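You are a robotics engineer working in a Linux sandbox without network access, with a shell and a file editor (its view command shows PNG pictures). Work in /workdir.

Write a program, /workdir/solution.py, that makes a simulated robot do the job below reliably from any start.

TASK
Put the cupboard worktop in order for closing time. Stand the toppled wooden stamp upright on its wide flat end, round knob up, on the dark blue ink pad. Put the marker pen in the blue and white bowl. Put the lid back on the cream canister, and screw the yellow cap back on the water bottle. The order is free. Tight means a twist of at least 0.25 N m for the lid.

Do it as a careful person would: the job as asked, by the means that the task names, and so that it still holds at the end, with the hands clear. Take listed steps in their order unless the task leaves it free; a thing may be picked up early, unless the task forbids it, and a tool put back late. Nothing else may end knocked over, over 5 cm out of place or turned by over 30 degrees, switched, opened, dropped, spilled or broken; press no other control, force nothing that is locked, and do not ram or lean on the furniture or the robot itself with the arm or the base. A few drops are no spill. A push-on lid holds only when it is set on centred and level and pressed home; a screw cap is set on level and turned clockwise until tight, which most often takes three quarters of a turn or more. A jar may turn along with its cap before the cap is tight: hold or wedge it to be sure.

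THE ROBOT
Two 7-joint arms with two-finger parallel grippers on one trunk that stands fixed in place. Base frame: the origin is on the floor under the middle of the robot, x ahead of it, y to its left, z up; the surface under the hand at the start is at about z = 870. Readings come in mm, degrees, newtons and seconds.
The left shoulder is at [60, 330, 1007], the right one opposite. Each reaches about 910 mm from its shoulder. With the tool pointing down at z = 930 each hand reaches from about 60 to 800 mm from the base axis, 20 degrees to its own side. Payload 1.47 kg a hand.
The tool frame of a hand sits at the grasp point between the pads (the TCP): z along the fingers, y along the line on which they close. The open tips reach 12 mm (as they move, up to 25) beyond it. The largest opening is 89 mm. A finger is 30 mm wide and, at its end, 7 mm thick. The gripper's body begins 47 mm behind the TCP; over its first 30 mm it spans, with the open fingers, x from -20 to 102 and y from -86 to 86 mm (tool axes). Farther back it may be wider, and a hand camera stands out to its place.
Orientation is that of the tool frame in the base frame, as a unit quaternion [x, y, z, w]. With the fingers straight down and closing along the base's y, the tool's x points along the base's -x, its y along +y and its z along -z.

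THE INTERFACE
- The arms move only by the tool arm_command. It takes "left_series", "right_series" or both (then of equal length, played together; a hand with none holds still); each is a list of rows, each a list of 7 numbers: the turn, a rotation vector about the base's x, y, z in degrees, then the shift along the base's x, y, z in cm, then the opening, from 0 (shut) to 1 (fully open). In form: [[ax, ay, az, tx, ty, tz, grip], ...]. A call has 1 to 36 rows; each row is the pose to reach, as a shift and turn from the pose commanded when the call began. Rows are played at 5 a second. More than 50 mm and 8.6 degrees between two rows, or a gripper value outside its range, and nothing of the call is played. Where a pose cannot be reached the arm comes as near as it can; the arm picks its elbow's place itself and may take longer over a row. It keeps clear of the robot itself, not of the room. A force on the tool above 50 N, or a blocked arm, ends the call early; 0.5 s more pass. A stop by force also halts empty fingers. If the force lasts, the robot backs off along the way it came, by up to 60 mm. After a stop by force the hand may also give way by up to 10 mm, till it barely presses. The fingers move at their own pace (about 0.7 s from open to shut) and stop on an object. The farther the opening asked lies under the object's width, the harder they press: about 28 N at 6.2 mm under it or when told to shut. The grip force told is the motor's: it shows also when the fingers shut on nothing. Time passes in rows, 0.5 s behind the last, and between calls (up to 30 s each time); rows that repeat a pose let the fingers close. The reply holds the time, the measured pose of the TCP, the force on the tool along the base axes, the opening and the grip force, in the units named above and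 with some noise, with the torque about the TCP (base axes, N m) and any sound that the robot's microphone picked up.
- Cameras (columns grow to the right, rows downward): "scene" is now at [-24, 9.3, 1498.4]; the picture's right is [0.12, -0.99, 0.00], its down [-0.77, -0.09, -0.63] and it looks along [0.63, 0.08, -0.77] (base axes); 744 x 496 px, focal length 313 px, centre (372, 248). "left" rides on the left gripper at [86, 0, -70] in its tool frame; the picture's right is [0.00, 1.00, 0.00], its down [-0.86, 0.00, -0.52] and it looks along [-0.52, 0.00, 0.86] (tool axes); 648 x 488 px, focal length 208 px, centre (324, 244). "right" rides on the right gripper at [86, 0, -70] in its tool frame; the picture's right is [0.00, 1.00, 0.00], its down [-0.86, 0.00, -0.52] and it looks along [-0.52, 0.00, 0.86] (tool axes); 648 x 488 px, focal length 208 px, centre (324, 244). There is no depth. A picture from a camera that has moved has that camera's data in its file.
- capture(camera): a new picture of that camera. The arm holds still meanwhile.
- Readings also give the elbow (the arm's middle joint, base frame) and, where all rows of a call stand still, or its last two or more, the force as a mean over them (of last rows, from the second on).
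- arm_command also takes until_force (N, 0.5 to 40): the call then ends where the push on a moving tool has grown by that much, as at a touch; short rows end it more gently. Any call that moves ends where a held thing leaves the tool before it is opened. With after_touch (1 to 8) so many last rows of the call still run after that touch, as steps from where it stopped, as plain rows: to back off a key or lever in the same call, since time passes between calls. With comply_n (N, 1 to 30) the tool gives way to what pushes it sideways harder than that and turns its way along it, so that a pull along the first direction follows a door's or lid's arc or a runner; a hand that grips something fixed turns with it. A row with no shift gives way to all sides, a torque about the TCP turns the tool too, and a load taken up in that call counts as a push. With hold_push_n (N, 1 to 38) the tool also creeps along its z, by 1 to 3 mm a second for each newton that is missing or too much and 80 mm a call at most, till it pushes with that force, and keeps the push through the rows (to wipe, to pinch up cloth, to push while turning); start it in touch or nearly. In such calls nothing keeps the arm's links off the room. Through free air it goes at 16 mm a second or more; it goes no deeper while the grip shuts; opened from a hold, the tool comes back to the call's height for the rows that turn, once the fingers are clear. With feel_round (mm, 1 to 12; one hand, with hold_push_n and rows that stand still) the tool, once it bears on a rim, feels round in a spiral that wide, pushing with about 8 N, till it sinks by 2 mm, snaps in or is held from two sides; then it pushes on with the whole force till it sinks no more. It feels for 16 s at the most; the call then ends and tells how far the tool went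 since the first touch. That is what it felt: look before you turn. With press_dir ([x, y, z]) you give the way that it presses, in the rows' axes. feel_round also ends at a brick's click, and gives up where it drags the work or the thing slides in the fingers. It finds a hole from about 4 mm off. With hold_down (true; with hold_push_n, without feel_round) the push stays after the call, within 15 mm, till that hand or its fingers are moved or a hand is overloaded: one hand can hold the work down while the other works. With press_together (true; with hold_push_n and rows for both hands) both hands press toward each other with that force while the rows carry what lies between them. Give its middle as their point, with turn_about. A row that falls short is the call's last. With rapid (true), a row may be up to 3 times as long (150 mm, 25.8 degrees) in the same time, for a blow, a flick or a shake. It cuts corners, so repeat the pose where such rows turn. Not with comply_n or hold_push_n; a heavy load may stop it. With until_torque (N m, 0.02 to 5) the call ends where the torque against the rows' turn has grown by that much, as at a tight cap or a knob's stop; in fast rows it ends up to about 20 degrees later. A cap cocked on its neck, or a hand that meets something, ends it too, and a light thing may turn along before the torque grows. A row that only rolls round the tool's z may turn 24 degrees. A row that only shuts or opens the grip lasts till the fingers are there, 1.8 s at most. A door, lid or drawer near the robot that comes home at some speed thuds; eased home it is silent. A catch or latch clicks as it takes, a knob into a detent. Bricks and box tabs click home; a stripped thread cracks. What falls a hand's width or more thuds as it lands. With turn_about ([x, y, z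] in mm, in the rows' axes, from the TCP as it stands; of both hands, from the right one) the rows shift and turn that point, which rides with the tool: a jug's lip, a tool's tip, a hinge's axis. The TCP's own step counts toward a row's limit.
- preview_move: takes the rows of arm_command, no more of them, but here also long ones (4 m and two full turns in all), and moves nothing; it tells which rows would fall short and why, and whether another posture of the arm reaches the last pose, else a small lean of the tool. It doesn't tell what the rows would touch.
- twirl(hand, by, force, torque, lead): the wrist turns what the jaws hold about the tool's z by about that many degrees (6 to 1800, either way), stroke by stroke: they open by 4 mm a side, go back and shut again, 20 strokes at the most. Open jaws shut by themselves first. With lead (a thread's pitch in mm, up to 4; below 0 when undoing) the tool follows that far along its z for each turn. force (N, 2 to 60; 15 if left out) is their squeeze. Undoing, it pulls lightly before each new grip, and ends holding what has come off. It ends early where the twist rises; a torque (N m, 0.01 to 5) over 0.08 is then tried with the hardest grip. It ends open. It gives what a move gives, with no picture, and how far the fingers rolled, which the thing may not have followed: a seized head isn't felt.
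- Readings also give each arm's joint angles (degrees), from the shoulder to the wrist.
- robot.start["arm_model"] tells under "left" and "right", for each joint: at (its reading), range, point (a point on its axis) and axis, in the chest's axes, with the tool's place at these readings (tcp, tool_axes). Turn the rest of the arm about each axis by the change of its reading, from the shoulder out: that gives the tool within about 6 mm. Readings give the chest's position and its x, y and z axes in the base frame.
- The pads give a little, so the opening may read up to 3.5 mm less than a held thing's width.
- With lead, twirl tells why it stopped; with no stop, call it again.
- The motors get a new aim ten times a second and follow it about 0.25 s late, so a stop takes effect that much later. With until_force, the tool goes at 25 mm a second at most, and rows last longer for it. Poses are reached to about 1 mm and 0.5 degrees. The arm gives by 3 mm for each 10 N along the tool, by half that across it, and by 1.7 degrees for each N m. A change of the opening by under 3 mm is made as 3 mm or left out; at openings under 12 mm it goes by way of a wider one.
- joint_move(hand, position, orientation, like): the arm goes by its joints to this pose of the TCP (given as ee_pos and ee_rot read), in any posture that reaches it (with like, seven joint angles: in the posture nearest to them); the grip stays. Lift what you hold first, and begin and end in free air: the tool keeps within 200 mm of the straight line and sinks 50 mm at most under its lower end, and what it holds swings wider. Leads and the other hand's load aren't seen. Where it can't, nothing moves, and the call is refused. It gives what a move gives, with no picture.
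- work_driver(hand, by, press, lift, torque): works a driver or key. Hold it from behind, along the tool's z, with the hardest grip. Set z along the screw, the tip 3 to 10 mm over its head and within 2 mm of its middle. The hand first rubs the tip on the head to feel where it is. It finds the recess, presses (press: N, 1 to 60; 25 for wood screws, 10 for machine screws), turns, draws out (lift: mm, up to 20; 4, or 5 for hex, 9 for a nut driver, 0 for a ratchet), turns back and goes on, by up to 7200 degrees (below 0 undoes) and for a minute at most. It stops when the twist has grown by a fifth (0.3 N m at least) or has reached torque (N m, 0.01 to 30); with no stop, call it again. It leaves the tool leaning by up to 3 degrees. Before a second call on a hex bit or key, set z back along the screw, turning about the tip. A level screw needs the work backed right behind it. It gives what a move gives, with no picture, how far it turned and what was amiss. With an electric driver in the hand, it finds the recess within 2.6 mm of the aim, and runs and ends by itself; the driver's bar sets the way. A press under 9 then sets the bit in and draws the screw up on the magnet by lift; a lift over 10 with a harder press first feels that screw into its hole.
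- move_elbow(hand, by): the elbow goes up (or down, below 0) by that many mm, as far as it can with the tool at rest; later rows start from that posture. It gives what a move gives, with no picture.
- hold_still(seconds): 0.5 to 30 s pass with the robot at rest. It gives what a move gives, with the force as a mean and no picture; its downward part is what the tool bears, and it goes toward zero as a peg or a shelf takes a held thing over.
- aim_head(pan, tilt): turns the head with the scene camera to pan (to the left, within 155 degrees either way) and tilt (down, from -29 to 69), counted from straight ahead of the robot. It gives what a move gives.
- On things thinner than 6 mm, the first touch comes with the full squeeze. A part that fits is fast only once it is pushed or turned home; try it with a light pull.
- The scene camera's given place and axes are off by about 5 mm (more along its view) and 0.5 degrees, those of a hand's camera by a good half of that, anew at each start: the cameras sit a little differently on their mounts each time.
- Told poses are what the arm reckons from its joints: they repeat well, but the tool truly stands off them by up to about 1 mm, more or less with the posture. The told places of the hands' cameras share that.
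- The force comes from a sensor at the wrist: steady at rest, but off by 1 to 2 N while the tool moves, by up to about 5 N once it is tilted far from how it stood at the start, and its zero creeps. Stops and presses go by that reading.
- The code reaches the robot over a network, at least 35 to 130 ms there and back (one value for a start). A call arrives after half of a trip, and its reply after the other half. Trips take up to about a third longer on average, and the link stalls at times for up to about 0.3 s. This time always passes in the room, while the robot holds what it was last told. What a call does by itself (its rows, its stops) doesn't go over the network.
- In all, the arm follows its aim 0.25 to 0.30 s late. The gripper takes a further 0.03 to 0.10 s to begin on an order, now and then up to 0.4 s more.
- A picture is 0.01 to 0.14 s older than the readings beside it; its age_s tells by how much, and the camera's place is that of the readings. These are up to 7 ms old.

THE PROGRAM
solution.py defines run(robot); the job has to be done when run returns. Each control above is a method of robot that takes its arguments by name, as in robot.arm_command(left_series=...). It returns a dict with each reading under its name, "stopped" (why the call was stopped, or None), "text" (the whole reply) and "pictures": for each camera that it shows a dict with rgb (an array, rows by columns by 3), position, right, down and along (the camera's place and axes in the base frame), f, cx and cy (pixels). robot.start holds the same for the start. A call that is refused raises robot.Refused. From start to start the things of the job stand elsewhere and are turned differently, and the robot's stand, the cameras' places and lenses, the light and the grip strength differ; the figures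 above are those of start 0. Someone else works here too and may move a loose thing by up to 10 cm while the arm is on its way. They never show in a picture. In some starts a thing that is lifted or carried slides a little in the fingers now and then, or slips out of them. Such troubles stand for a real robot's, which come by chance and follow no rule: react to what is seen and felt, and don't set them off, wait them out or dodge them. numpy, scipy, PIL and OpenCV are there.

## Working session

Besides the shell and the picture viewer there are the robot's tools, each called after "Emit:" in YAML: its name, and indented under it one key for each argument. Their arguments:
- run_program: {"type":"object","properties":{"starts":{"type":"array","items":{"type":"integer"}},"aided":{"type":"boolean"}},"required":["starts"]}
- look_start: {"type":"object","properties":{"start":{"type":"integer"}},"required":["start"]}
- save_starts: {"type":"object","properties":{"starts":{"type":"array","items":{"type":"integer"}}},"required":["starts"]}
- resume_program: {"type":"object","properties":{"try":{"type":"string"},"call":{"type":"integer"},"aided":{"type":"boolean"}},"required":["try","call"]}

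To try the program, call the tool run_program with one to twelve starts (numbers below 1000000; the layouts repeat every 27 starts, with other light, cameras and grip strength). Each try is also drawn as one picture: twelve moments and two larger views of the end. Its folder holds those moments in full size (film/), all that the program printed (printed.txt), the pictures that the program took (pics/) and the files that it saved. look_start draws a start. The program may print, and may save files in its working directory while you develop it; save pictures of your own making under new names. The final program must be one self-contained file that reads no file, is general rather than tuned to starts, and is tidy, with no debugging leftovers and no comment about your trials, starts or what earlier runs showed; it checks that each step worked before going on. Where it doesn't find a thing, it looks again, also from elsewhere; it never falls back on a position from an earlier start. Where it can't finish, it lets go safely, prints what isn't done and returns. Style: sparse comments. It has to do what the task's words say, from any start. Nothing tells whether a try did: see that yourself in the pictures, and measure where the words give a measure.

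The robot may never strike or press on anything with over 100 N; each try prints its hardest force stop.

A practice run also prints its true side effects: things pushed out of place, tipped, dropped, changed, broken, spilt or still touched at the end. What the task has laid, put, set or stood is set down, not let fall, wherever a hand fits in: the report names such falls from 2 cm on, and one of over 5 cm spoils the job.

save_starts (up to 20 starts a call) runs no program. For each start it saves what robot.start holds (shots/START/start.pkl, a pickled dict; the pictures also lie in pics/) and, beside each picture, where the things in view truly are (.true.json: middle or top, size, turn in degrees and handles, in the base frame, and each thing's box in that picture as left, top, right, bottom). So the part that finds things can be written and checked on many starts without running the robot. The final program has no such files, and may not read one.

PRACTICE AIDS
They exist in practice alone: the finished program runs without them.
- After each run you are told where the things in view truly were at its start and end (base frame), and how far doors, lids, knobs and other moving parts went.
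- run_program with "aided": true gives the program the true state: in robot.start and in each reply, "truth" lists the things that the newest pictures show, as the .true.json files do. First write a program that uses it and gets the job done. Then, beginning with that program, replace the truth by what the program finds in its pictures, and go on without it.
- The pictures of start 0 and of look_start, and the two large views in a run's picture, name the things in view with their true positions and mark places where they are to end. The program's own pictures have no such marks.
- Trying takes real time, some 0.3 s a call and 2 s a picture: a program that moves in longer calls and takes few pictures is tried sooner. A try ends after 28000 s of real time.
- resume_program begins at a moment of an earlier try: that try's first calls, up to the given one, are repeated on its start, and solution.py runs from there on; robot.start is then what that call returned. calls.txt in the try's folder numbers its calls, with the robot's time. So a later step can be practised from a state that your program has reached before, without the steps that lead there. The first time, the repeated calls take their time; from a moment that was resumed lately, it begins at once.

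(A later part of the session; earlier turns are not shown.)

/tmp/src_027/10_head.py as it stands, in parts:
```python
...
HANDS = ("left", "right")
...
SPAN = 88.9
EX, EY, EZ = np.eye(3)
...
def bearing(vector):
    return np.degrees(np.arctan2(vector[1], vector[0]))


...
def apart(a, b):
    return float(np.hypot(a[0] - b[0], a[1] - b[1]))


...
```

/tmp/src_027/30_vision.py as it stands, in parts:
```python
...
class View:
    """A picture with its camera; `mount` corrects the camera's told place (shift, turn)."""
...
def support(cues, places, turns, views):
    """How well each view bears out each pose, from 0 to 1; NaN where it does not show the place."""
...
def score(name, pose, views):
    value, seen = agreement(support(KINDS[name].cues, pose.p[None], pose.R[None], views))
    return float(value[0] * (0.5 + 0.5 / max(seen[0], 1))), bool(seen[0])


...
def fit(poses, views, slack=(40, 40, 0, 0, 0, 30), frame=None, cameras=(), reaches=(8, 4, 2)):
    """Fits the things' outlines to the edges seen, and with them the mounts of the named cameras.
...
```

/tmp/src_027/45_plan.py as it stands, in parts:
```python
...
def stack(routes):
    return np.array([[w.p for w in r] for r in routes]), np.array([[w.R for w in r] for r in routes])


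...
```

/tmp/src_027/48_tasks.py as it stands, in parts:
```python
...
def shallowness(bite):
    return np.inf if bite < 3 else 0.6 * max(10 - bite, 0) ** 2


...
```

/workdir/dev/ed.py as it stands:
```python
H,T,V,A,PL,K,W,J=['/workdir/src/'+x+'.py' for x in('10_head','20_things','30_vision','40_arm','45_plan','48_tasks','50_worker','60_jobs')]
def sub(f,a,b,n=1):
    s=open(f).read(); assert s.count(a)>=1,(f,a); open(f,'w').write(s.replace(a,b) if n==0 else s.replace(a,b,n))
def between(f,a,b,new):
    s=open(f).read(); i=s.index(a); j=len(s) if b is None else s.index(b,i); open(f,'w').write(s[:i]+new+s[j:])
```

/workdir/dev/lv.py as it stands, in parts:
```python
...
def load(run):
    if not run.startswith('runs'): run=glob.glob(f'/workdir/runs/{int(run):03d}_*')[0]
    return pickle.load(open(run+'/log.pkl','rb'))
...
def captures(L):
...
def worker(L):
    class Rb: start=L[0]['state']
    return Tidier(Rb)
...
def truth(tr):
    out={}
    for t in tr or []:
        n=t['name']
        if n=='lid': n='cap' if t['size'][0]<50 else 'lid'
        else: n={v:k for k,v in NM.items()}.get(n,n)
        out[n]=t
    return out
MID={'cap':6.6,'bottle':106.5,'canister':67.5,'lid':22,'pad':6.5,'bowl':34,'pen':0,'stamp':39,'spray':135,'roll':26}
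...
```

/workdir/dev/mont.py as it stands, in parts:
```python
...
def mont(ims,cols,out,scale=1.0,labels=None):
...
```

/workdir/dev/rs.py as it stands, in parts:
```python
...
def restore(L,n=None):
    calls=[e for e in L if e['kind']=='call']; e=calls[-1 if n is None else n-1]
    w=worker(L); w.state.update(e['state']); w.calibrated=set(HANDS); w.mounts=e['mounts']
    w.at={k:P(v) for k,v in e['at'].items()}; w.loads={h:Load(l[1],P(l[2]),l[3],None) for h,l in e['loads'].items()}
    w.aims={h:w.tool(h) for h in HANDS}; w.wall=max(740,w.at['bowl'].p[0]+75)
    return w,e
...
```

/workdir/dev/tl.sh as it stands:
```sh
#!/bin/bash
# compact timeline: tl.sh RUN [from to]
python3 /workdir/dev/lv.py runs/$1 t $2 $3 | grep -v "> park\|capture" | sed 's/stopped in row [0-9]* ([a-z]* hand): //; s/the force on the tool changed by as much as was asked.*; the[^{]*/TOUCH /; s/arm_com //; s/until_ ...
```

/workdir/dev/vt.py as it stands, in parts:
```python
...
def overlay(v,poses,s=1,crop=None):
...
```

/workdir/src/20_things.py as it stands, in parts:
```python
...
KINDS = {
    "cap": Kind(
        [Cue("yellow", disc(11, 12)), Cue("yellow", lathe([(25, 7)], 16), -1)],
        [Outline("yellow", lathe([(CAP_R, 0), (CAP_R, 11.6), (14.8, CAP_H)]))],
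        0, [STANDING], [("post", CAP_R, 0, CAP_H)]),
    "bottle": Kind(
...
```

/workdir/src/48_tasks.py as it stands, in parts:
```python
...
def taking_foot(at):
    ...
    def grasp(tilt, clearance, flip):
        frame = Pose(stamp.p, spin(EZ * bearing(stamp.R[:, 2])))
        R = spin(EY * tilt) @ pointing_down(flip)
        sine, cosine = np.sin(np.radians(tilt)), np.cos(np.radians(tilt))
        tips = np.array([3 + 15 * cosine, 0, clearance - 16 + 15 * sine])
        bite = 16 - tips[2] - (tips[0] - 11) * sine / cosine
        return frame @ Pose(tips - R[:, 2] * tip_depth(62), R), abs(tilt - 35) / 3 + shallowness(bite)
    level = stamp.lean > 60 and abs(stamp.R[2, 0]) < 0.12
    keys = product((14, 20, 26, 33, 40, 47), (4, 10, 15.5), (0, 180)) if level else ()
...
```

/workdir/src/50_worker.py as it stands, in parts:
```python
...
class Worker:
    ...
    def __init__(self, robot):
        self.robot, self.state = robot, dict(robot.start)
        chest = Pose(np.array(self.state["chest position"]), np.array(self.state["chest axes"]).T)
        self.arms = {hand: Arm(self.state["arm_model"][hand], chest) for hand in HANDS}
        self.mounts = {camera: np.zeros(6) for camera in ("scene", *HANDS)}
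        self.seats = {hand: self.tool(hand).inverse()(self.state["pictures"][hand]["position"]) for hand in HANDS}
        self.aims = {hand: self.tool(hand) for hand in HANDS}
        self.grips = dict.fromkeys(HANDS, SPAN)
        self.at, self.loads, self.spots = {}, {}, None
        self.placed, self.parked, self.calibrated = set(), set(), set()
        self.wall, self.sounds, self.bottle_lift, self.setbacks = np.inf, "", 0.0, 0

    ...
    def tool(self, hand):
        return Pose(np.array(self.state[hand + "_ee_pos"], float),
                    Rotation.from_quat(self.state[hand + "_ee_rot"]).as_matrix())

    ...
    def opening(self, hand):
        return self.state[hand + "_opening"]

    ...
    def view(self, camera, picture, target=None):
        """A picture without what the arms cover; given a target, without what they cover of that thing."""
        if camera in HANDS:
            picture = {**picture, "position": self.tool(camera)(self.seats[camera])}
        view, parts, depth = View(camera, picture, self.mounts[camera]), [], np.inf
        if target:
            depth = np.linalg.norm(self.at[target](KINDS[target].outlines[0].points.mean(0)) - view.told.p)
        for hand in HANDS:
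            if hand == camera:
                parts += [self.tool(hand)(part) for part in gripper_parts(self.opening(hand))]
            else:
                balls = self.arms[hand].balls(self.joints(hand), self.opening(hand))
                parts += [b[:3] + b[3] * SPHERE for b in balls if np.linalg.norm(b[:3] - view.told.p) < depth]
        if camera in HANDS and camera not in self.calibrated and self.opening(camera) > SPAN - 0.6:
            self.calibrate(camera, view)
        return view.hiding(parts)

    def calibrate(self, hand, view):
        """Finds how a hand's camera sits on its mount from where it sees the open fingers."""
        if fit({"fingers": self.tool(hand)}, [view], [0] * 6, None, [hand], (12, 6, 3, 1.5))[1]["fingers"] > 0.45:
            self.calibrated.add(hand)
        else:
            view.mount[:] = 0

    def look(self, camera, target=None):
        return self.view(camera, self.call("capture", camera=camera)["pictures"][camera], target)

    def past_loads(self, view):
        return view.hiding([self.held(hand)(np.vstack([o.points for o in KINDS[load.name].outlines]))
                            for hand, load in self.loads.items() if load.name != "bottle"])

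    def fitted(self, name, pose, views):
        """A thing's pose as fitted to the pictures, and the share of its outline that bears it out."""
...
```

```bash
cd /workdir && python3 - <<'P'
import sys; sys.path.insert(0,'/workdir/dev')
from ed import *
sub(K,'''R), abs(tilt - 35) / 3 + shallowness(bite)
    level =''','''R), abs(tilt - 35) / 3 + shallowness(bite) + propping
    propping = 2 * abs(stamp.lean - 90)
    level =''')
P
dev/tl.sh 028_start107 | sed -n '100,156p'; echo; dev/tl.sh 028_start101 | grep -B22 -A3 "TROUBLE locate"; echo; dev/tl.sh 028_start108 | grep -B14 -A3 "TROUBLE locate\|TROUBLE close_on"
```

```text
   > put_pen_away
   > take pen
   > approach right pen
 92 t 239.5 [cpu 16] r [360.1 -201.6 1269.4] F[-0.2 0.0 0.1] op35.5   
 95 t 243.6 r [489.4 -146.5 965.1] F[-0.1 0.4 0.2] op35.5   
      located pen [ 455.3 -146.9  879. ] err [ 5.3 -2.9  0. ]
   > close_on right pen 17
 97 t 245.0 r [491.4 -146.6 965.1] F[-0.4 0.1 0.0] op35.5   
 98 t 249.3 r [473.5 -147.0 899.5] F[-0.2 0.2 0.6] op35.5 uf=4  
 99 t 250.4 r [474.5 -147.1 899.6] F[-0.2 0.1 0.3] op35.5   
100 t 251.7 r [474.4 -147.2 900.2] F[-0.2 0.0 0.0] op0.0   
101 t 253.2 r [474.4 -147.2 900.2] F[-0.3 0.1 0.0] op35.9   
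102 t 255.5 r [491.7 -147.2 965.8] F[-0.5 0.3 -0.1] op35.9   
      TROUBLE close_on the fingers did not get round the pen
      TROUBLE take the fingers did not get round the pen
      TROUBLE put_pen_away the fingers did not get round the pen
   > recover
103 t 258.1 r [436.3 -170.5 1214.9] F[-0.5 0.2 0.1] op35.9   
104 t 260.4 joint_m r [420.9 -419.4 1270.0] F[-0.6 0.2 0.2] op35.9   
105 t 262.5 r [419.8 -420.4 1270.2] F[-0.4 -0.2 0.1] op88.9   
   > take_stock
109 t 265.7 l [417.4 133.1 1270.6] F[0.0 0.4 0.1] op88.9   
110 t 267.0 l [435.0 124.5 1225.3] F[-0.3 0.1 0.1] op88.5   
112 t 268.5 l [417.7 135.3 1270.2] F[-0.5 0.1 -0.2] op88.9   
113 t 270.8 l [420.5 420.9 1270.0] F[0.0 -0.1 0.1] op88.9   
114 t 275.4 r [434.5 -175.5 1269.5] F[-0.5 -0.3 0.2] op88.9   
115 t 276.7 r [434.7 -176.5 1224.9] F[-0.3 0.0 0.3] op88.9   
117 t 278.2 r [434.9 -176.4 1270.5] F[-0.4 0.1 0.2] op88.9   
118 t 282.7 r [420.0 -419.4 1269.8] F[-0.6 0.1 0.2] op88.9   
   > put_pen_away
   > take pen
   > approach right pen
119 t 298.1 [cpu 10] joint_m r [337.9 -157.5 1214.9] F[-0.4 -0.1 0.3] op88.9   
120 t 299.4 r [338.0 -157.6 1215.0] F[-0.4 0.0 0.2] op35.5   
123 t 302.9 r [337.5 -157.1 965.1] F[-0.4 0.0 0.1] op35.5   
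      located pen [ 359.9 -156.6  879. ] err [ 0.9 -0.6  0. ]
   > close_on right pen 17
125 t 304.2 r [337.6 -157.1 965.2] F[-0.5 -0.1 0.2] op35.5   
126 t 308.7 r [337.7 -156.7 896.8] F[-0.3 -0.1 0.1] op35.5 uf=4  
127 t 310.0 r [337.7 -156.7 896.9] F[-0.4 0.0 0.0] op19.9   
128 t 311.8 r [337.9 -156.9 931.7] F[-0.3 0.0 -0.5] op19.9   
      load [-21.5  -0.1  16.6] [-180.     0.5   -0.9] pen [ 359.3 -157.   915. ] err [0.3 0.  1. ] lean 0.4 0
   > approach right bowl
130 t 315.2 r [337.4 -157.1 1120.2] F[-0.1 0.1 -0.6] op19.9   
131 t 318.3 r [612.3 -109.4 1119.7] F[-0.4 0.4 0.0] op19.9   
134 t 320.8 r [659.0 -91.0 989.7] F[-0.5 0.2 0.2] op19.9   
      load [-21.6  -0.7  16.5] [-179.9    1.1   -1.3] pen [ 671.8 -114.7  986. ] err [-1.2  0.3  1. ] lean 30.2 30
      located bowl [657.6 -95.6 904. ] err [ 0.6 -0.6  0. ]
136 t 322.1 r [656.7 -92.3 989.7] F[-0.2 0.3 -0.3] op19.9   
137 t 327.2 r [657.3 -92.5 927.7] F[-0.4 0.5 0.4] op19.9 uf=3  
   > confirm right bowl 14
      TROUBLE locate the bowl is not where it was
      located bowl [657.6 -95.6 904. ] err [ 0.6 -0.6  0. ]
      TROUBLE confirm the bowl is not where it was
      TROUBLE put_pen_away the bowl is not where it was
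   > recover
139 t 330.0 r [657.0 -92.5 968.0] F[-0.5 0.4 -0.2] op19.9 uf=12  

 88 t 197.3 r [420.0 -420.7 1269.9] F[0.5 0.9 0.1] op88.9   
   > put_pen_away
   > take pen
   > approach right pen
 92 t 207.4 [cpu 8] r [308.9 -251.7 1269.5] F[0.4 0.2 0.2] op35.6   
 95 t 211.2 r [309.3 -252.0 966.0] F[0.3 0.7 -0.1] op35.6   
      located pen [ 322.  -193.3  879. ] err [-1.  -1.3  0. ]
   > close_on right pen 17
 97 t 212.4 r [308.9 -251.0 966.0] F[0.4 0.6 0.1] op35.6   
 98 t 216.7 r [313.1 -233.6 900.1] F[0.5 0.6 0.1] op35.6 uf=4  
 99 t 218.1 r [313.2 -233.7 900.1] F[0.5 0.6 0.1] op16.9   
100 t 219.7 r [313.3 -233.9 935.6] F[0.2 0.4 -0.3] op16.9   
      load [-34.4  -0.2  31.3] [   0.4 -164.6   -0.4] pen [ 322.2 -193.5  914.4] err [-1.8 -1.5 -0.6] lean 0.3 0
   > approach right bowl
102 t 222.7 r [313.4 -234.6 1126.4] F[0.4 0.4 -0.2] op16.9   
103 t 226.7 r [735.7 -102.5 1125.1] F[0.3 0.7 -0.2] op16.9   
106 t 229.0 r [792.3 -83.5 995.7] F[0.4 0.6 -0.4] op16.9   
      load [-34.4  -0.2  31.4] [   0.5 -164.4   -0.4] pen [815.4 -43.5 990.3] err [-1.6 -0.5 -0.7] lean 20.1 21
      located bowl [805.  -49.5 904. ] err [1.  2.5 0. ]
108 t 230.3 r [786.9 -81.5 995.5] F[0.5 0.7 -0.1] op16.9   
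109 t 235.3 r [787.3 -81.6 934.9] F[0.0 0.4 1.8] op16.9 uf=3  
   > confirm right bowl 14
      TROUBLE locate the bowl is not where it was
      located bowl [805.  -49.5 904. ] err [1.  2.5 0. ]
      TROUBLE confirm the bowl is not where it was
      TROUBLE put_pen_away the bowl is not where it was

 86 t 193.9 r [278.4 -161.3 1269.6] F[0.0 -0.3 -0.3] op0.0   
 87 t 197.9 r [419.6 -420.5 1270.1] F[0.2 0.1 0.0] op88.8   
   > put_pen_away
   > take pen
   > approach right pen
 91 t 203.4 [cpu 2] r [448.6 -371.2 1269.9] F[0.0 -0.4 -0.3] op35.6   
 94 t 207.2 r [448.3 -370.9 964.5] F[-0.1 -0.5 -0.1] op35.6   
      located pen [ 448.9 -369.5  879. ] err [ 0.9 -1.5  0. ]
   > close_on right pen 17
 96 t 208.5 r [448.3 -369.8 965.0] F[0.0 -0.3 -0.2] op35.6   
 97 t 212.9 r [448.9 -369.9 897.0] F[-0.3 -0.2 -0.2] op35.6 uf=4  
 98 t 214.4 r [448.9 -369.8 897.0] F[-0.2 -0.3 -0.2] op0.0   
 99 t 215.8 r [448.9 -369.8 897.0] F[-0.3 -0.3 -0.2] op36.0   
100 t 218.1 r [448.4 -369.7 965.1] F[-0.2 -0.2 -0.4] op36.0   
      TROUBLE close_on the fingers did not get round the pen
      TROUBLE take the fingers did not get round the pen
      TROUBLE put_pen_away the fingers did not get round the pen
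   > recover
--
   > take_stock
106 t 226.4 l [417.6 133.6 1269.6] F[0.2 0.1 0.3] op88.8   
107 t 227.7 l [434.8 124.9 1224.6] F[-0.1 -0.4 0.0] op88.8   
109 t 229.1 l [417.7 135.3 1270.3] F[-0.3 -0.3 0.1] op88.8   
110 t 231.4 l [420.3 420.6 1269.7] F[-0.3 0.0 -0.1] op88.8   
111 t 235.9 r [434.8 -175.7 1268.8] F[0.0 -0.6 -0.2] op88.4   
112 t 237.1 r [434.6 -176.0 1224.3] F[0.0 -0.5 -0.2] op88.4   
114 t 238.6 r [434.7 -175.5 1269.3] F[0.1 -0.3 -0.2] op88.4   
115 t 242.8 r [419.8 -419.8 1269.5] F[-0.1 0.0 0.0] op88.4   
   > put_pen_away
   > take pen
   > approach right pen
116 t 258.2 [cpu 13] r [468.0 -332.7 1268.8] F[0.1 -0.3 -0.2] op35.6   
119 t 262.0 r [517.2 -333.8 964.4] F[0.0 -0.5 0.0] op35.6   
      TROUBLE locate the pen is not where it was
      located pen [ 517.6 -333.4  879. ] err [ 0.6 -3.4  0. ]
      TROUBLE approach the pen is not where it was
      TROUBLE take the pen is not where it was
```

```bash
cd /workdir && cat > /tmp/z.py <<'P'
import sys; sys.path.insert(0,'/workdir/dev')
from rs import *
ims=[];tags=[]
for run,n,name in (('028_start107',138,'bowl'),('028_start101',110,'bowl'),('028_start108',120,'pen'),('028_start107',96,'pen')):
    L=load('runs/'+run); w,e=restore(L,n); cam,pic=next(iter(e['pics'].items())); pic={**pic,'rgb':cv2.imdecode(pic['rgb'],1)}
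    v=w.past_loads(w.view(cam,pic,name)); v.rgb=pic['rgb']
    p,q=w.fitted(name,w.at[name],[v]); t=truth(e['reply']['truth'])[name]
    print(run,n,q,score(name,p,[v]),p.p,w.at[name].p,t['centre'],t['yaw'],bearing(p.R[:,0]),[support([c],p.p[None],p.R[None],[v])[0,0].round(2) for c in KINDS[name].cues])
    ims.append(overlay(v,{name:p})); tags.append(f'{run} {n}')
    ims.append(np.dstack([(v.layers['ivory' if name=='bowl' else 'dark']*255*(0.3+0.7*v.free)).astype(np.uint8)]*3)); tags.append('')
mont(ims,4,'/tmp/m.png',0.6,tags)
P
python3 /tmp/z.py
```

```text
028_start107 138 0.21428571428571427 (0.0, False) [ 665.  -106.4  870. ] [657.6 -95.6 870. ] [657.0, -95.0, 904.0] 77.0 0.0 [np.float64(1.0), np.float64(nan), np.float64(0.58)]
028_start101 110 0.0 (0.0, False) [805.  -49.5 870. ] [805.  -49.5 870. ] [804.0, -52.0, 904.0] 131.0 0.0 [np.float64(0.76), np.float64(nan), np.float64(0.92)]
028_start108 120 0.5151515151515151 (0.1087901153092751, True) [ 517.4 -331.1  879. ] [ 517.6 -333.4  879. ] [517.0, -330.0, 879.0] 168.0 168.14070829553148 [np.float64(0.8), np.float64(0.28), np.float64(1.0), np.float64(0.05)]
028_start107 96 0.6 (0.1774299163034813, True) [ 455.3 -146.9  879. ] [ 453.1 -146.5  879. ] [450.0, -144.0, 879.0] -180.0 179.46358343959008 [np.float64(0.62), np.float64(0.55), np.float64(0.73), np.float64(0.13)]
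```

View /tmp/m.png

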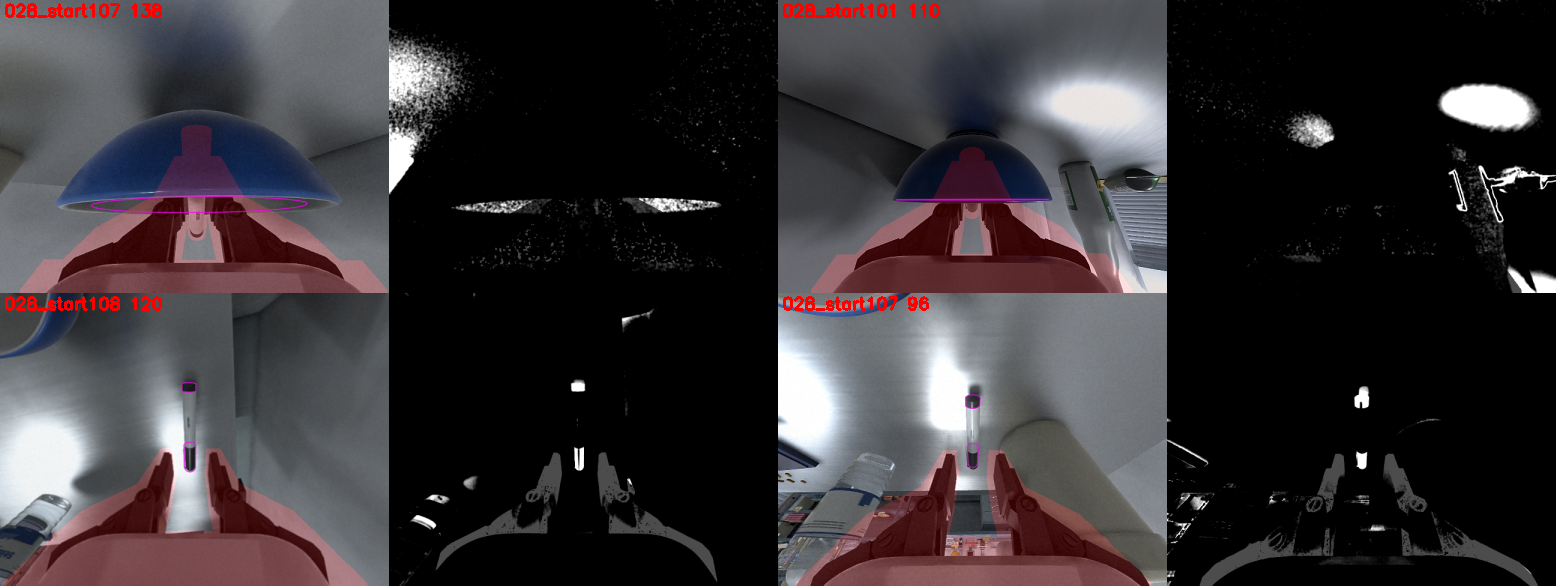

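```bash
cd /workdir && cat > dev/lq.py <<'P'
import sys,os; sys.path.insert(0,'/workdir/dev')
from rs import *
import collections
res=collections.defaultdict(list); moved=collections.Counter()
for run in sorted(glob.glob('runs/0*')):
    if not os.path.exists(run+'/log.pkl') or int(run.split('/')[-1][:3])<int(sys.argv[1]): continue
    L=load(run); n=0; last=None; stack=[]; pos={}
    for i,e in enumerate(L):
        if e['kind']=='call':
            n+=1
            if e['pics']: last=(n,e)
            held=[l[1] for l in e['loads'].values()]
            for k,t in truth(e['reply'].get('truth')).items():
                if k in ('bowl','pad','canister','roll','spray','bottle') :
                    if k in pos and apart(pos[k],t['centre'])>25 and k not in held: moved[k]+=1; print(run,n,k,'moved',pos[k],t['centre']) if k!='bottle' else 0
                    pos[k]=t['centre']
        if e['kind']=='in': stack.append(e['fn'])
        if e['kind']=='out': stack.pop()
        if e['kind']=='in' and e['fn']=='locate':
            name=e['args'][0]; k,c=last
            try: w,_=restore(L,k)
            except Exception: continue
            if name not in w.at or any(l.name==name for l in w.loads.values()): continue
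            cam,pic=next(iter(c['pics'].items())); pic={**pic,'rgb':cv2.imdecode(pic['rgb'],1)}
            v=w.past_loads(w.view(cam,pic,name)); p,q=w.fitted(name,w.at[name],[v]); val,seen=score(name,p,[v]); t=truth(c['reply'].get('truth')).get(name)
            err=apart(p(EZ*MID[name]),t['centre']) if t else np.nan
            res[(name,stack[-2])].append((q*(0.6+(val if seen else 0.25)),q,val,err,v.told.p[2],run[5:],k))
print(moved)
for key,r in sorted(res.items()):
    r.sort(); print(key,len(r),'median %.2f'%np.median([x[0] for x in r]))
    for x in r[:5]: print('     %.2f q %.2f s %.2f err %.0f z %.0f %s %d'%x)
P
python3 dev/lq.py 19 2>&1 | tail -80
```

```text
     0.44 q 0.52 s 0.00 err 1 z 1193 021_start11 231
     0.44 q 0.44 s 0.41 err 21 z 1068 020_start13 419
('bottle', 'confirm') 30 median 0.90
     0.50 q 0.36 s 0.78 err 4 z 1129 021_start7 28
     0.54 q 0.41 s 0.71 err 1 z 1123 021_start1 27
     0.61 q 0.49 s 0.65 err 1 z 1123 026_start25 28
     0.63 q 0.74 s 0.00 err 1 z 1122 026_start20 27
     0.65 q 0.77 s 0.00 err 1 z 1129 026_start19 85
('bowl', 'approach') 38 median 0.93
     0.57 q 0.67 s 0.00 err 2 z 1105 021_start11 186
     0.58 q 0.69 s 0.00 err 0 z 1107 026_start22 109
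     0.62 q 0.74 s 0.00 err 1 z 1106 028_start108 191
     0.64 q 0.76 s 0.00 err 1 z 1102 026_start19 166
     0.65 q 0.77 s 0.00 err 0 z 1101 026_start17 108
('bowl', 'confirm') 37 median 0.75
     0.00 q 0.00 s 0.00 err 3 z 940 028_start101 110
     0.18 q 0.21 s 0.00 err 14 z 947 028_start107 138
     0.50 q 0.59 s 0.00 err 2 z 976 020_start8 114
     0.53 q 0.62 s 0.00 err 2 z 972 019_start8 113
     0.55 q 0.64 s 0.00 err 3 z 982 020_start13 221
('canister', 'approach') 37 median 1.56
     0.66 q 0.41 s 1.00 err 8 z 1162 028_start107 75
     1.42 q 0.89 s 1.00 err 2 z 1170 021_start13 83
     1.42 q 0.98 s 0.85 err 1 z 1172 019_start2 79
     1.44 q 0.91 s 0.99 err 1 z 1170 021_start7 79
     1.45 q 0.91 s 1.00 err 2 z 1169 021_start13 230
('cap', 'approach') 61 median 1.56
     0.83 q 0.56 s 0.87 err 1 z 1031 026_start16 34
     1.16 q 0.73 s 0.98 err 1 z 1033 028_start110 35
     1.30 q 0.82 s 0.97 err 1 z 1033 025_start1 191
     1.44 q 0.90 s 1.00 err 1 z 1031 025_start1 109
     1.44 q 0.90 s 1.00 err 1 z 1032 025_start1 82
('lid', 'approach') 46 median 1.35
     0.79 q 0.50 s 0.99 err 3 z 1058 028_start107 65
     1.12 q 0.71 s 0.98 err 2 z 1057 021_start13 117
     1.13 q 0.71 s 0.99 err 2 z 1058 025_start13 50
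     1.17 q 0.74 s 0.98 err 2 z 1057 024_start13 36
     1.18 q 0.74 s 0.99 err 2 z 1058 021_start13 72
('lid', 'lid_canister') 35 median 1.12
     0.66 q 0.41 s 0.98 err 2 z 1170 028_start107 80
     0.97 q 0.62 s 0.97 err 1 z 1178 021_start13 236
     0.98 q 0.62 s 0.99 err 0 z 1171 020_start13 190
     1.00 q 0.65 s 0.94 err 1 z 1171 021_start4 85
     1.02 q 0.65 s 0.95 err 2 z 1170 020_start1 197
('pad', 'approach') 36 median 0.80
     0.38 q 0.34 s 0.49 err 2 z 946 020_start1 512
     0.41 q 0.38 s 0.48 err 0 z 956 026_start25 179
     0.52 q 0.46 s 0.53 err 2 z 953 026_start9 138
     0.53 q 0.51 s 0.44 err 1 z 936 023_start12 61
     0.59 q 0.52 s 0.52 err 0 z 951 019_start8 178
('pad', 'confirm') 12 median 0.75
     0.33 q 0.36 s 0.31 err 3 z 904 019_start3 190
     0.43 q 0.43 s 0.41 err 2 z 909 019_start8 182
     0.58 q 0.68 s 0.00 err 6 z 1040 019_start2 186
     0.72 q 0.85 s 0.00 err 1 z 1027 020_start1 256
     0.74 q 0.88 s 0.00 err 2 z 1039 019_start2 146
('pad', 'stand_stamp') 8 median 0.89
     0.38 q 0.38 s 0.41 err 1 z 928 023_start12 68
     0.64 q 0.61 s 0.45 err 2 z 945 021_start11 220
     0.85 q 0.66 s 0.69 err 1 z 1039 021_start4 146
     0.87 q 0.67 s 0.70 err 1 z 1044 021_start1 150
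     0.90 q 0.67 s 0.74 err 1 z 1057 021_start7 157
('pen', 'approach') 44 median 0.85
     0.00 q 0.00 s 0.00 err 62 z 1034 021_start1 100
     0.37 q 0.52 s 0.11 err 1 z 1035 028_start108 120
     0.42 q 0.70 s 0.00 err 1 z 1034 021_start6 180
     0.47 q 0.60 s 0.18 err 6 z 1010 028_start107 96
     0.51 q 0.77 s 0.06 err 1 z 1035 028_start101 142
('stamp', 'approach') 61 median 0.85
     0.00 q 0.00 s 0.00 err nan z 1006 020_start13 275
     0.00 q 0.00 s 0.00 err nan z 1006 020_start13 476
     0.00 q 0.00 s 0.00 err nan z 1006 020_start13 651
     0.00 q 0.00 s 0.00 err nan z 1006 020_start13 528
     0.00 q 0.00 s 0.00 err 84 z 1009 021_start7 128
('stamp', 'stand_stamp') 16 median 1.06
     0.61 q 0.41 s 0.89 err 22 z 928 023_start12 68
     0.87 q 0.59 s 0.86 err 1 z 1057 021_start7 157
     1.00 q 0.65 s 0.94 err 1 z 1047 020_start1 669
     1.01 q 0.68 s 0.88 err 2 z 1035 020_start8 146
     1.02 q 0.66 s 0.95 err 1 z 1053 019_start0 145
```

```bash
cd /workdir && python3 dev/lq.py 19 2>&1 | head -14; cat > /tmp/z.py <<'P'
import sys,os; sys.path.insert(0,'/workdir/dev')
from rs import *
ims=[];tags=[]
for run in sorted(glob.glob('runs/02[1-8]*')):
    if not os.path.exists(run+'/log.pkl'): continue
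    L=load(run); st=L[0]['state']; out=[]
    for h in HANDS:
        w=worker(L); w.calibrated=set(HANDS); v=w.view(h,st['pictures'][h]); v=View(h,{**st['pictures'][h],'position':v.told.p},np.zeros(6))
        q=fit({"fingers": w.tool(h)}, [v], [0] * 6, None, [h], (12, 6, 3, 1.5))[1]["fingers"]
        out.append(f"{h[0]} q {q:.2f} op {w.opening(h)} {v.mount.round(1)} final {[e for e in L if 'mounts' in e][-1]['mounts'][h].round(1)}")
    print(run[5:],*out)
P
python3 /tmp/z.py
```

```text
runs/020_start1 327 canister moved [498.0, -316.0, 937.0] [485.0, -372.0, 937.0]
runs/020_start1 328 canister moved [485.0, -372.0, 937.0] [474.0, -439.0, 53.0]
Counter({'bottle': 2, 'canister': 2})
('bottle', 'approach') 67 median 0.58
     0.41 q 0.48 s 0.00 err 1 z 1194 021_start11 84
     0.42 q 0.50 s 0.00 err 1 z 1194 021_start1 24
     0.43 q 0.42 s 0.40 err 19 z 1068 020_start13 598
     0.44 q 0.52 s 0.00 err 1 z 1193 021_start11 231
     0.44 q 0.44 s 0.41 err 21 z 1068 020_start13 419
('bottle', 'confirm') 30 median 0.90
     0.50 q 0.36 s 0.78 err 4 z 1129 021_start7 28
     0.54 q 0.41 s 0.71 err 1 z 1123 021_start1 27
     0.61 q 0.49 s 0.65 err 1 z 1123 026_start25 28
     0.63 q 0.74 s 0.00 err 1 z 1122 026_start20 27
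021_start1 l q 0.60 op 88.8 [ 0.3 -0.3 -1.2 -0.   0.  -0. ] final [ 0.3 -0.3 -1.2 -0.   0.  -0. ] r q 0.60 op 88.8 [-0.3 -0.7  0.7  0.   0.   0.1] final [-0.3 -0.7  0.7  0.   0.   0.1]
021_start11 l q 0.57 op 88.7 [-1.2 -0.5 -1.1  0.  -0.   0. ] final [-1.2 -0.5 -1.1  0.  -0.   0. ] r q 0.38 op 88.7 [ 0.8 -0.8 -5.6 -0.   0.   0. ] final [ 0.8 -0.5 -6.3 -0.1  0.  -0. ]
021_start12 l q 0.57 op 88.7 [ 0.9 -1.2 -1.8  0.   0.  -0.1] final [ 0.9 -1.2 -1.8  0.   0.  -0.1] r q 0.57 op 88.7 [ 0.1  1.9  1.  -0.1  0.   0.1] final [ 0.1  1.9  1.  -0.1  0.   0.1]
021_start13 l q 0.59 op 88.7 [ 0.2 -1.1  6.9  0.1 -0.  -0.1] final [ 0.2 -1.1  6.9  0.1 -0.  -0.1] r q 0.55 op 88.7 [ 0.7 -1.8 -5.4 -0.   0.  -0. ] final [ 0.7 -1.8 -5.4 -0.   0.  -0. ]
021_start14 l q 0.60 op 88.8 [-0.2 -1.8  0.1  0.1 -0.  -0.1] final [-0.2 -1.8  0.1  0.1 -0.  -0.1] r q 0.58 op 88.8 [-1.6 -0.2  5.1  0.1 -0.1  0.1] final [-1.6 -0.2  5.1  0.1 -0.1  0.1]
021_start4 l q 0.56 op 88.8 [ 0.5 -1.5 -2.7  0.   0.   0. ] final [ 0.5 -1.5 -2.7  0.   0.   0. ] r q 0.60 op 88.8 [-1.8  0.7  2.  -0.  -0.1  0.1] final [-1.8  0.7  2.  -0.  -0.1  0.1]
021_start6 l q 0.60 op 88.8 [ 3.1 -0.7 -1.4  0.   0.1 -0.1] final [ 3.1 -0.7 -1.4  0.   0.1 -0.1] r q 0.56 op 88.8 [-1.1  2.3  1.5 -0.1 -0.   0. ] final [-1.1  2.3  1.5 -0.1 -0.   0. ]
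021_start7 l q 0.57 op 88.8 [-1.   2.3 -2.2 -0.1 -0.   0. ] final [-1.   2.3 -2.2 -0.1 -0.   0. ] r q 0.35 op 88.8 [ 2.4  2.   9.1  0.   0.1 -0. ] final [ 2.3  1.7  9.4  0.   0.1 -0.1]Traceback (most recent call last):
  File "/tmp/z.py", line 8, in <module>
    w=worker(L); w.calibrated=set(HANDS); v=w.view(h,st['pictures'][h]); v=View(h,{**st['pictures'][h],'position':v.told.p},np.zeros(6))
                                            ~~~~~~^^^^^^^^^^^^^^^^^^^^^
  File "/workdir/src/50_worker.py", line 177, in view
    view, parts, depth = View(camera, picture, self.mounts[camera]), [], np.inf
                         ~~~~^^^^^^^^^^^^^^^^^^^^^^^^^^^^^^^^^^^^^^
  File "/workdir/src/30_vision.py", line 60, in __init__
    self.camera, self.mount, self.focal = camera, mount, picture["f"]
                                                         ~~~~~~~^^^^^
KeyError: 'f'
```

```bash
cd /workdir && cat > /tmp/z.py <<'P'
import sys,os; sys.path.insert(0,'/workdir/dev')
from rs import *
ims=[];tags=[]
for run,h in (('028_start107','right'),('021_start7','right'),('021_start11','right'),('028_start107','left')):
    L=load('runs/'+run); k=0
    for n,e,nxt in captures(L):
        if h in e['pics'] and e['state'][h+'_opening']>88.3:
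            w=worker(L); w.calibrated=set(HANDS); w.state.update(e['state']); pic={**e['pics'][h],'rgb':cv2.imdecode(e['pics'][h]['rgb'],1)}
            v=View(h,{**pic,'position':w.tool(h)(w.seats[h])},np.zeros(6)); v.rgb=pic['rgb']
            q=fit({"fingers": w.tool(h)}, [v], [0] * 6, None, [h], (12, 6, 3, 1.5))[1]["fingers"]
            print(run,h,n,'%.2f'%q,v.mount.round(1),w.opening(h)); k+=1
            if k<=2: ims.append(overlay(v,{'fingers':w.tool(h)},2)[440:860,250:1050]); tags.append(f'{run} {n}')
            if k>5: break
mont(ims,2,'/tmp/m.png',0.8,tags)
P
python3 /tmp/z.py
```

```text
028_start107 right 8 0.43 [-2.2  1.6  8.2  0.  -0.1  0. ] 88.9
028_start107 right 16 0.30 [-1.7  1.4  7.8  0.  -0.1 -0. ] 88.9
028_start107 right 60 0.43 [-2.3  1.7  8.   0.  -0.1  0.1] 88.9
028_start107 right 91 0.42 [-2.4  1.6  8.2  0.  -0.1  0. ] 88.9
028_start107 right 108 0.29 [ 1.2 -1.2  0.9  0.   0.1  0. ] 88.9
028_start107 right 116 0.55 [-2.2  1.3  8.7  0.1 -0.1  0.1] 88.9
021_start7 right 9 0.42 [ 2.2  1.6  9.4  0.   0.1 -0. ] 88.8
021_start7 right 17 0.23 [ 2.7  1.5  8.8  0.   0.1 -0. ] 88.8
021_start7 right 22 0.43 [ 2.5  1.7  9.4  0.   0.1 -0.1] 88.8
021_start7 right 25 0.39 [ 2.5  1.8  9.2  0.   0.1 -0.1] 88.8
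021_start7 right 28 0.19 [ 2.   1.4  7.9  0.   0.1 -0.1] 88.8
021_start7 right 63 0.46 [ 2.3  1.7  9.4  0.   0.1 -0.1] 88.8
021_start11 right 8 0.44 [ 0.8 -0.8 -5.8 -0.   0.  -0. ] 88.7
021_start11 right 16 0.33 [ 0.7 -0.9 -5.3 -0.   0.   0. ] 88.7
021_start11 right 21 0.30 [ 1.  -0.6 -5.2 -0.   0.1  0. ] 88.7
021_start11 right 24 0.51 [ 0.8 -0.5 -6.3 -0.1  0.  -0. ] 88.7
021_start11 right 27 0.43 [ 0.9 -0.7 -5.6 -0.   0.  -0. ] 88.7
021_start11 right 57 0.49 [ 0.8 -0.8 -5.9 -0.   0.  -0. ] 88.7
028_start107 left 7 0.61 [ 0.4 -0.1 -2.7 -0.   0.   0. ] 88.9
028_start107 left 11 0.50 [ 0.5 -0.  -2.6 -0.   0.   0. ] 88.9
028_start107 left 21 0.55 [ 0.4  0.2 -2.8 -0.   0.   0.1] 88.9
028_start107 left 24 0.55 [ 0.5  0.  -2.6 -0.   0.   0.1] 88.9
028_start107 left 27 0.51 [ 0.3  0.1 -2.7 -0.   0.   0.1] 88.9
028_start107 left 59 0.62 [ 1.  -0.1 -3.2 -0.   0.1  0. ] 88.5
```

View /tmp/m.png

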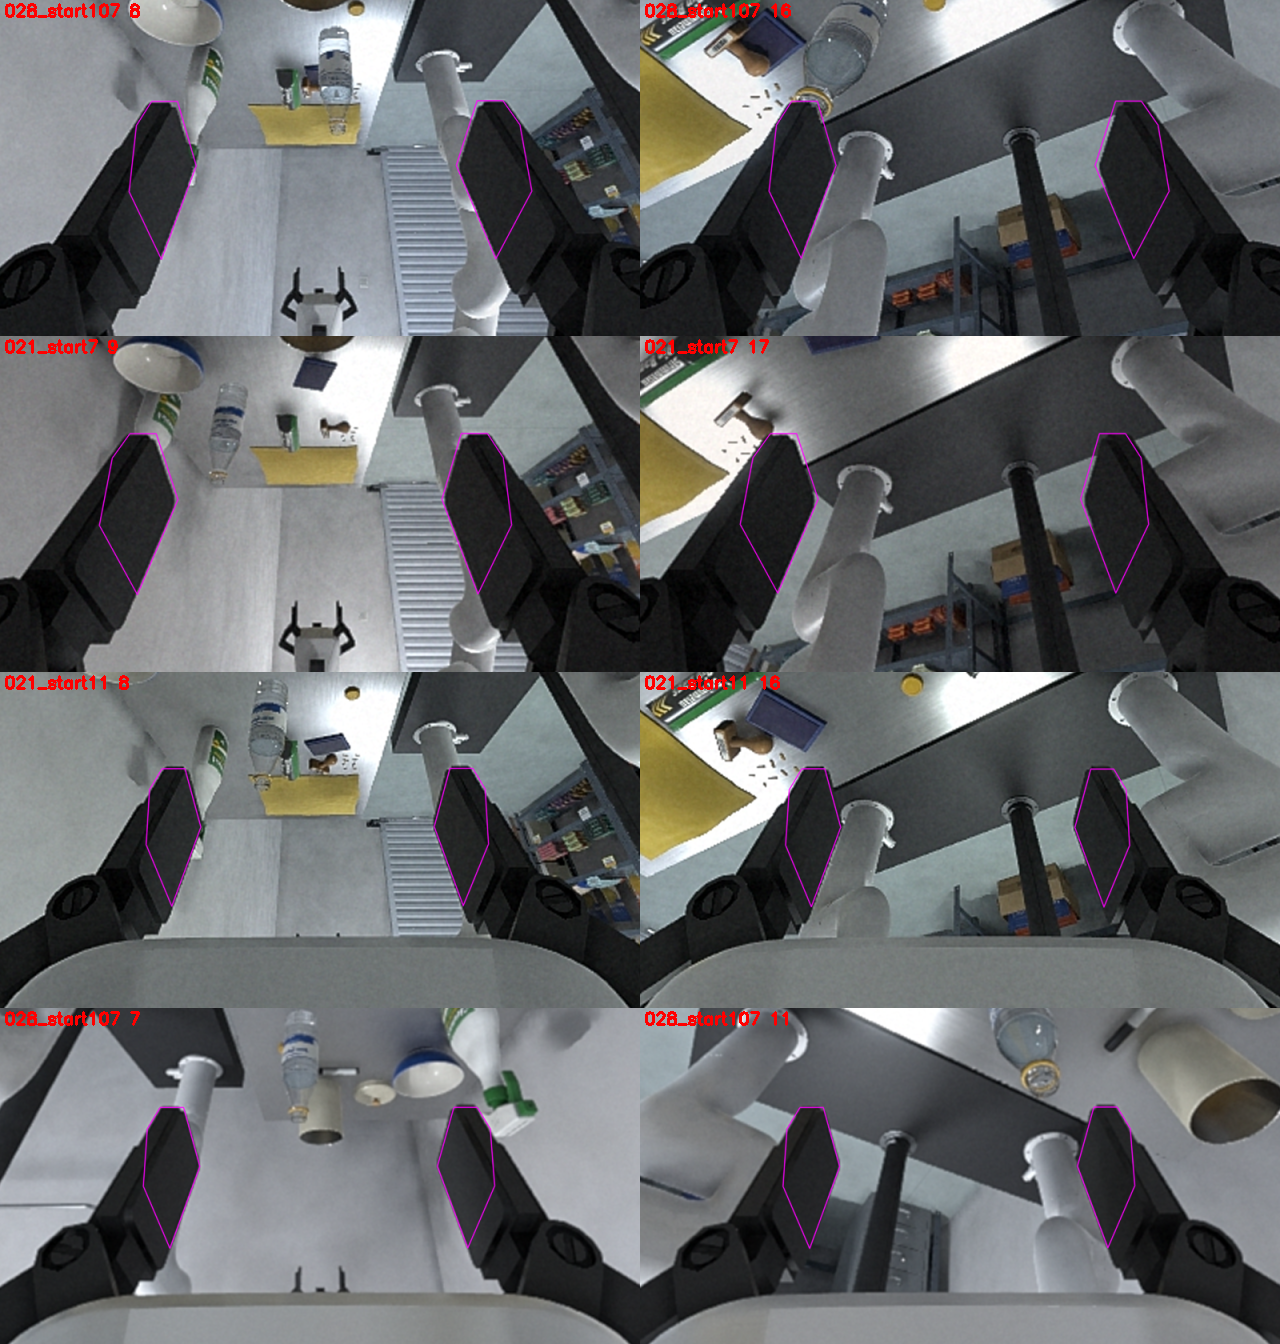

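```bash
cd /workdir && cat > /tmp/z.py <<'P'
import sys,os; sys.path.insert(0,'/workdir/dev')
from rs import *
rows=[]
for run in sorted(glob.glob('runs/02[1-8]*')):
    if not os.path.exists(run+'/log.pkl'): continue
    L=load(run)
    if 'f' not in L[0]['state'].get('pictures',{}).get('left',{}): continue
    for h in HANDS:
        res=[]; w=worker(L); seq=[(L[0]['state'],L[0]['state']['pictures'][h])]
        for n,e,nxt in captures(L):
            if h in e['pics'] and e['state'][h+'_opening']>88.3 and len(seq)<5: seq.append((e['state'],{**e['pics'][h],'rgb':cv2.imdecode(e['pics'][h]['rgb'],1)}))
        for st,pic in seq:
            w.state.update(st); v=View(h,{**pic,'position':w.tool(h)(w.seats[h])},np.zeros(6))
            q=fit({"fingers": w.tool(h)}, [v], [0] * 6, None, [h], (12, 6, 3, 1.5))[1]["fingers"]; res.append((q,v.mount[:3].copy()))
        best=max(res,key=lambda r:r[0]); 
        for q,m in res: rows.append((q,np.linalg.norm(m-best[1]),np.linalg.norm(best[1])))
        if max(r[0] for r in res[:3])<0.5 or max(np.linalg.norm(m-best[1]) for q,m in res)>1.5: print(run[5:],h,best[1],[(round(float(q),2),round(float(np.linalg.norm(m-best[1])),1)) for q,m in res])
rows=np.array(rows)
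for lo in np.arange(0.1,0.7,0.05):
    r=rows[(rows[:,0]>=lo)&(rows[:,0]<lo+0.05)]
    if len(r): print('%.2f'%lo,len(r),'median %.1f max %.1f'%(np.median(r[:,1]),r[:,1].max()))
P
python3 /tmp/z.py
```

```text
021_start11 right [ 0.8 -0.5 -6.3] [(0.38, 0.7), (0.44, 0.5), (0.33, 1.0), (0.3, 1.1), (0.51, 0.0)]
021_start7 right [2.5 1.7 9.4] [(0.35, 0.4), (0.42, 0.3), (0.23, 0.7), (0.43, 0.0), (0.39, 0.2)]
028_start107 right [-2.2  1.6  8.2] [(0.32, 0.5), (0.43, 0.0), (0.3, 0.7), (0.43, 0.3), (0.42, 0.3)]
0.20 2 median 0.8 max 1.0
0.25 5 median 0.7 max 1.1
0.30 9 median 0.4 max 1.2
0.35 9 median 0.5 max 1.2
0.40 28 median 0.3 max 0.8
0.45 44 median 0.3 max 0.6
0.50 35 median 0.3 max 1.0
0.55 98 median 0.2 max 0.7
0.60 69 median 0.0 max 0.8
```

```bash
cd /workdir && python3 - <<'P'
import sys; sys.path.insert(0,'/workdir/dev')
from ed import *
sub(W,'''        self.placed, self.parked, self.calibrated = set(), set(), set()
''','''        self.placed, self.parked, self.sightings = set(), set(), dict.fromkeys(HANDS, 0.25)
''')
sub(W,'''        if camera in HANDS and camera not in self.calibrated and self.opening(camera) > SPAN - 0.6:''',
'''        if camera in HANDS and self.sightings[camera] < 0.5 and self.opening(camera) > SPAN - 0.6:''')
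between(W,'''    def calibrate(self, hand, view):''','''    def look(self''','''    def calibrate(self, hand, view):
        """Finds how a hand's camera sits on its mount from the clearest sight of the open fingers so far."""
        before = view.mount.copy()
        quality = fit({"fingers": self.tool(hand)}, [view], [0] * 6, None, [hand], (12, 6, 3, 1.5))[1]["fingers"]
        if quality > self.sightings[hand]:
            self.sightings[hand] = quality
        else:
            view.mount[:] = before

''')
P
grep -n "def between" -A8 dev/ed.py; sed -n '/def calibrate/,/def past_loads/p' src/50_worker.py; sed -i 's/w.calibrated=set(HANDS)/w.sightings=dict.fromkeys(HANDS,1)/' dev/*.py /tmp/f.py; grep -n "calibrated" dev/*.py src/*.py; cat dev/mkres.py
```

```text
4:def between(f,a,b,new):
5-    s=open(f).read(); i=s.index(a); j=len(s) if b is None else s.index(b,i); open(f,'w').write(s[:i]+new+s[j:])
    def calibrate(self, hand, view):
        """Finds how a hand's camera sits on its mount from the clearest sight of the open fingers so far."""
        before = view.mount.copy()
        quality = fit({"fingers": self.tool(hand)}, [view], [0] * 6, None, [hand], (12, 6, 3, 1.5))[1]["fingers"]
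        if quality > self.sightings[hand]:
            self.sightings[hand] = quality
        else:
            view.mount[:] = before

    def look(self, camera, target=None):
        return self.view(camera, self.call("capture", camera=camera)["pictures"][camera], target)

    def past_loads(self, view):
dev/mkres.py:14:    t=Tidier(Rb); t.robot=robot; t.state.update(state); t.mounts=mounts; t.calibrated=set(HANDS)
"""mkres.py RUN CALL placed,.. [code] -> /tmp/res.py, an extra that restores the state (dev only)"""
from rs import *
import base64
L=load(sys.argv[1]); n=int(sys.argv[2]); e=[x for x in L if x['kind']=='call'][n-1]
st={k:v for k,v in L[0]['state'].items() if k not in('pictures','truth')}; st['pictures']={c:{'position':p['position']} for c,p in L[0]['state']['pictures'].items()}
blob=base64.b64encode(pickle.dumps((st,e['state'],e['at'],e['loads'],e['mounts']))).decode()
code=sys.argv[4] if len(sys.argv)>4 else 't.get_ready=t.take_stock; t.tidy(); print(t.placed)'
open('/tmp/res.py','w').write(f'''
def _real_run(robot):
    import base64
    st,state,at,loads,mounts=_pk.loads(base64.b64decode("{blob}"))
    _LOG[0]["state"]=st
    class Rb: start=st
    t=Tidier(Rb); t.robot=robot; t.state.update(state); t.mounts=mounts; t.calibrated=set(HANDS)
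    t.at={{k:Pose(v[1],v[2]) for k,v in at.items()}}; t.aims={{h:t.tool(h) for h in HANDS}}; t.wall=t.at["bowl"].p[0]+75
    t.grips={{h:t.opening(h) for h in HANDS}}
    t.placed=set({[x for x in sys.argv[3].split(',') if x]!r})
    exec({code!r},globals(),locals())
''')
```

```bash
cd /workdir && grep -v capture runs/027_start110/calls.txt | sed -n '20,75p' | tr '\n' ';'; ls runs/027_start110/pics/*.png | head -60 | xargs -n1 basename | tr '\n' ' '; cat runs/027_start110/pics/043_*.json | head -30
```

```text
29 67.5 s arm_command;30 69.3 s arm_command;31 73.6 s arm_command;34 77.1 s arm_command;36 81.4 s arm_command;37 82.8 s arm_command;38 84.3 s arm_command;40 87.2 s arm_command;41 89.7 s arm_command;45 92.6 s arm_command;46 95.5 s arm_command;47 149.2 s twirl;48 159.5 s twirl;49 160.4 s arm_command;50 162.8 s arm_command;51 164.0 s arm_command;52 169.3 s joint_move;53 170.7 s arm_command;54 171.8 s arm_command;55 174.8 s arm_command;56 176.2 s arm_command;57 180.5 s joint_move;58 181.3 s arm_command;62 186.4 s arm_command;63 187.6 s arm_command;65 188.9 s arm_command;66 193.5 s arm_command;67 195.9 s arm_command;68 197.3 s arm_command;70 198.6 s arm_command;71 200.8 s arm_command;72 213.2 s joint_move;73 214.0 s arm_command;76 215.9 s arm_command;78 217.0 s arm_command;79 220.8 s arm_command;81 224.4 s arm_command;82 226.3 s arm_command;83 230.5 s arm_command;86 234.1 s arm_command;88 235.2 s arm_command;89 239.3 s arm_command;90 240.5 s arm_command;91 242.1 s arm_command;93 245.0 s arm_command;94 248.2 s arm_command;98 250.9 s arm_command;99 253.3 s arm_command;100 270.5 s arm_command;101 272.1 s arm_command;102 274.7 s arm_command;103 276.5 s arm_command;104 278.2 s arm_command;105 279.4 s arm_command;106 282.4 s arm_command;107 283.8 s arm_command;000_left.png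 000_right.png 000_scene.png 010_scene.png 011_left.png 012_right.png 016_left.png 022_right.png 028_left.png 029_scene.png 031_left.png 035_left.png 040_right.png 041_scene.png 043_right.png 048_right.png 052_right.png 053_scene.png 054_right.png 074_scene.png 075_left.png 076_right.png 079_left.png 085_right.png 091_left.png 092_scene.png 094_left.png 097_left.png 102_right.png 103_scene.png 105_right.png 110_right.png 114_right.png 115_scene.png 116_right.png 131_scene.png 132_left.png 133_right.png 145_scene.png 146_left.png 147_right.png 150_left.png 155_right.png 160_right.png 161_scene.png 163_right.png 168_right.png 172_right.png 173_scene.png 175_right.png 182_right.png 193_scene.png 194_left.png 195_right.png 197_right.png 198_scene.png 200_right.png 205_right.png 208_right.png 209_scene.png {"position": [354.6, -101.0, 1031.8], "right": [0.0001, -1.0, 0.0049], "down": [-0.8563, 0.0025, 0.5165], "along": [-0.5165, -0.0042, -0.8563], "f": 207.7, "cx": 324.0, "cy": 244.0, "age_s": 0.042}
```

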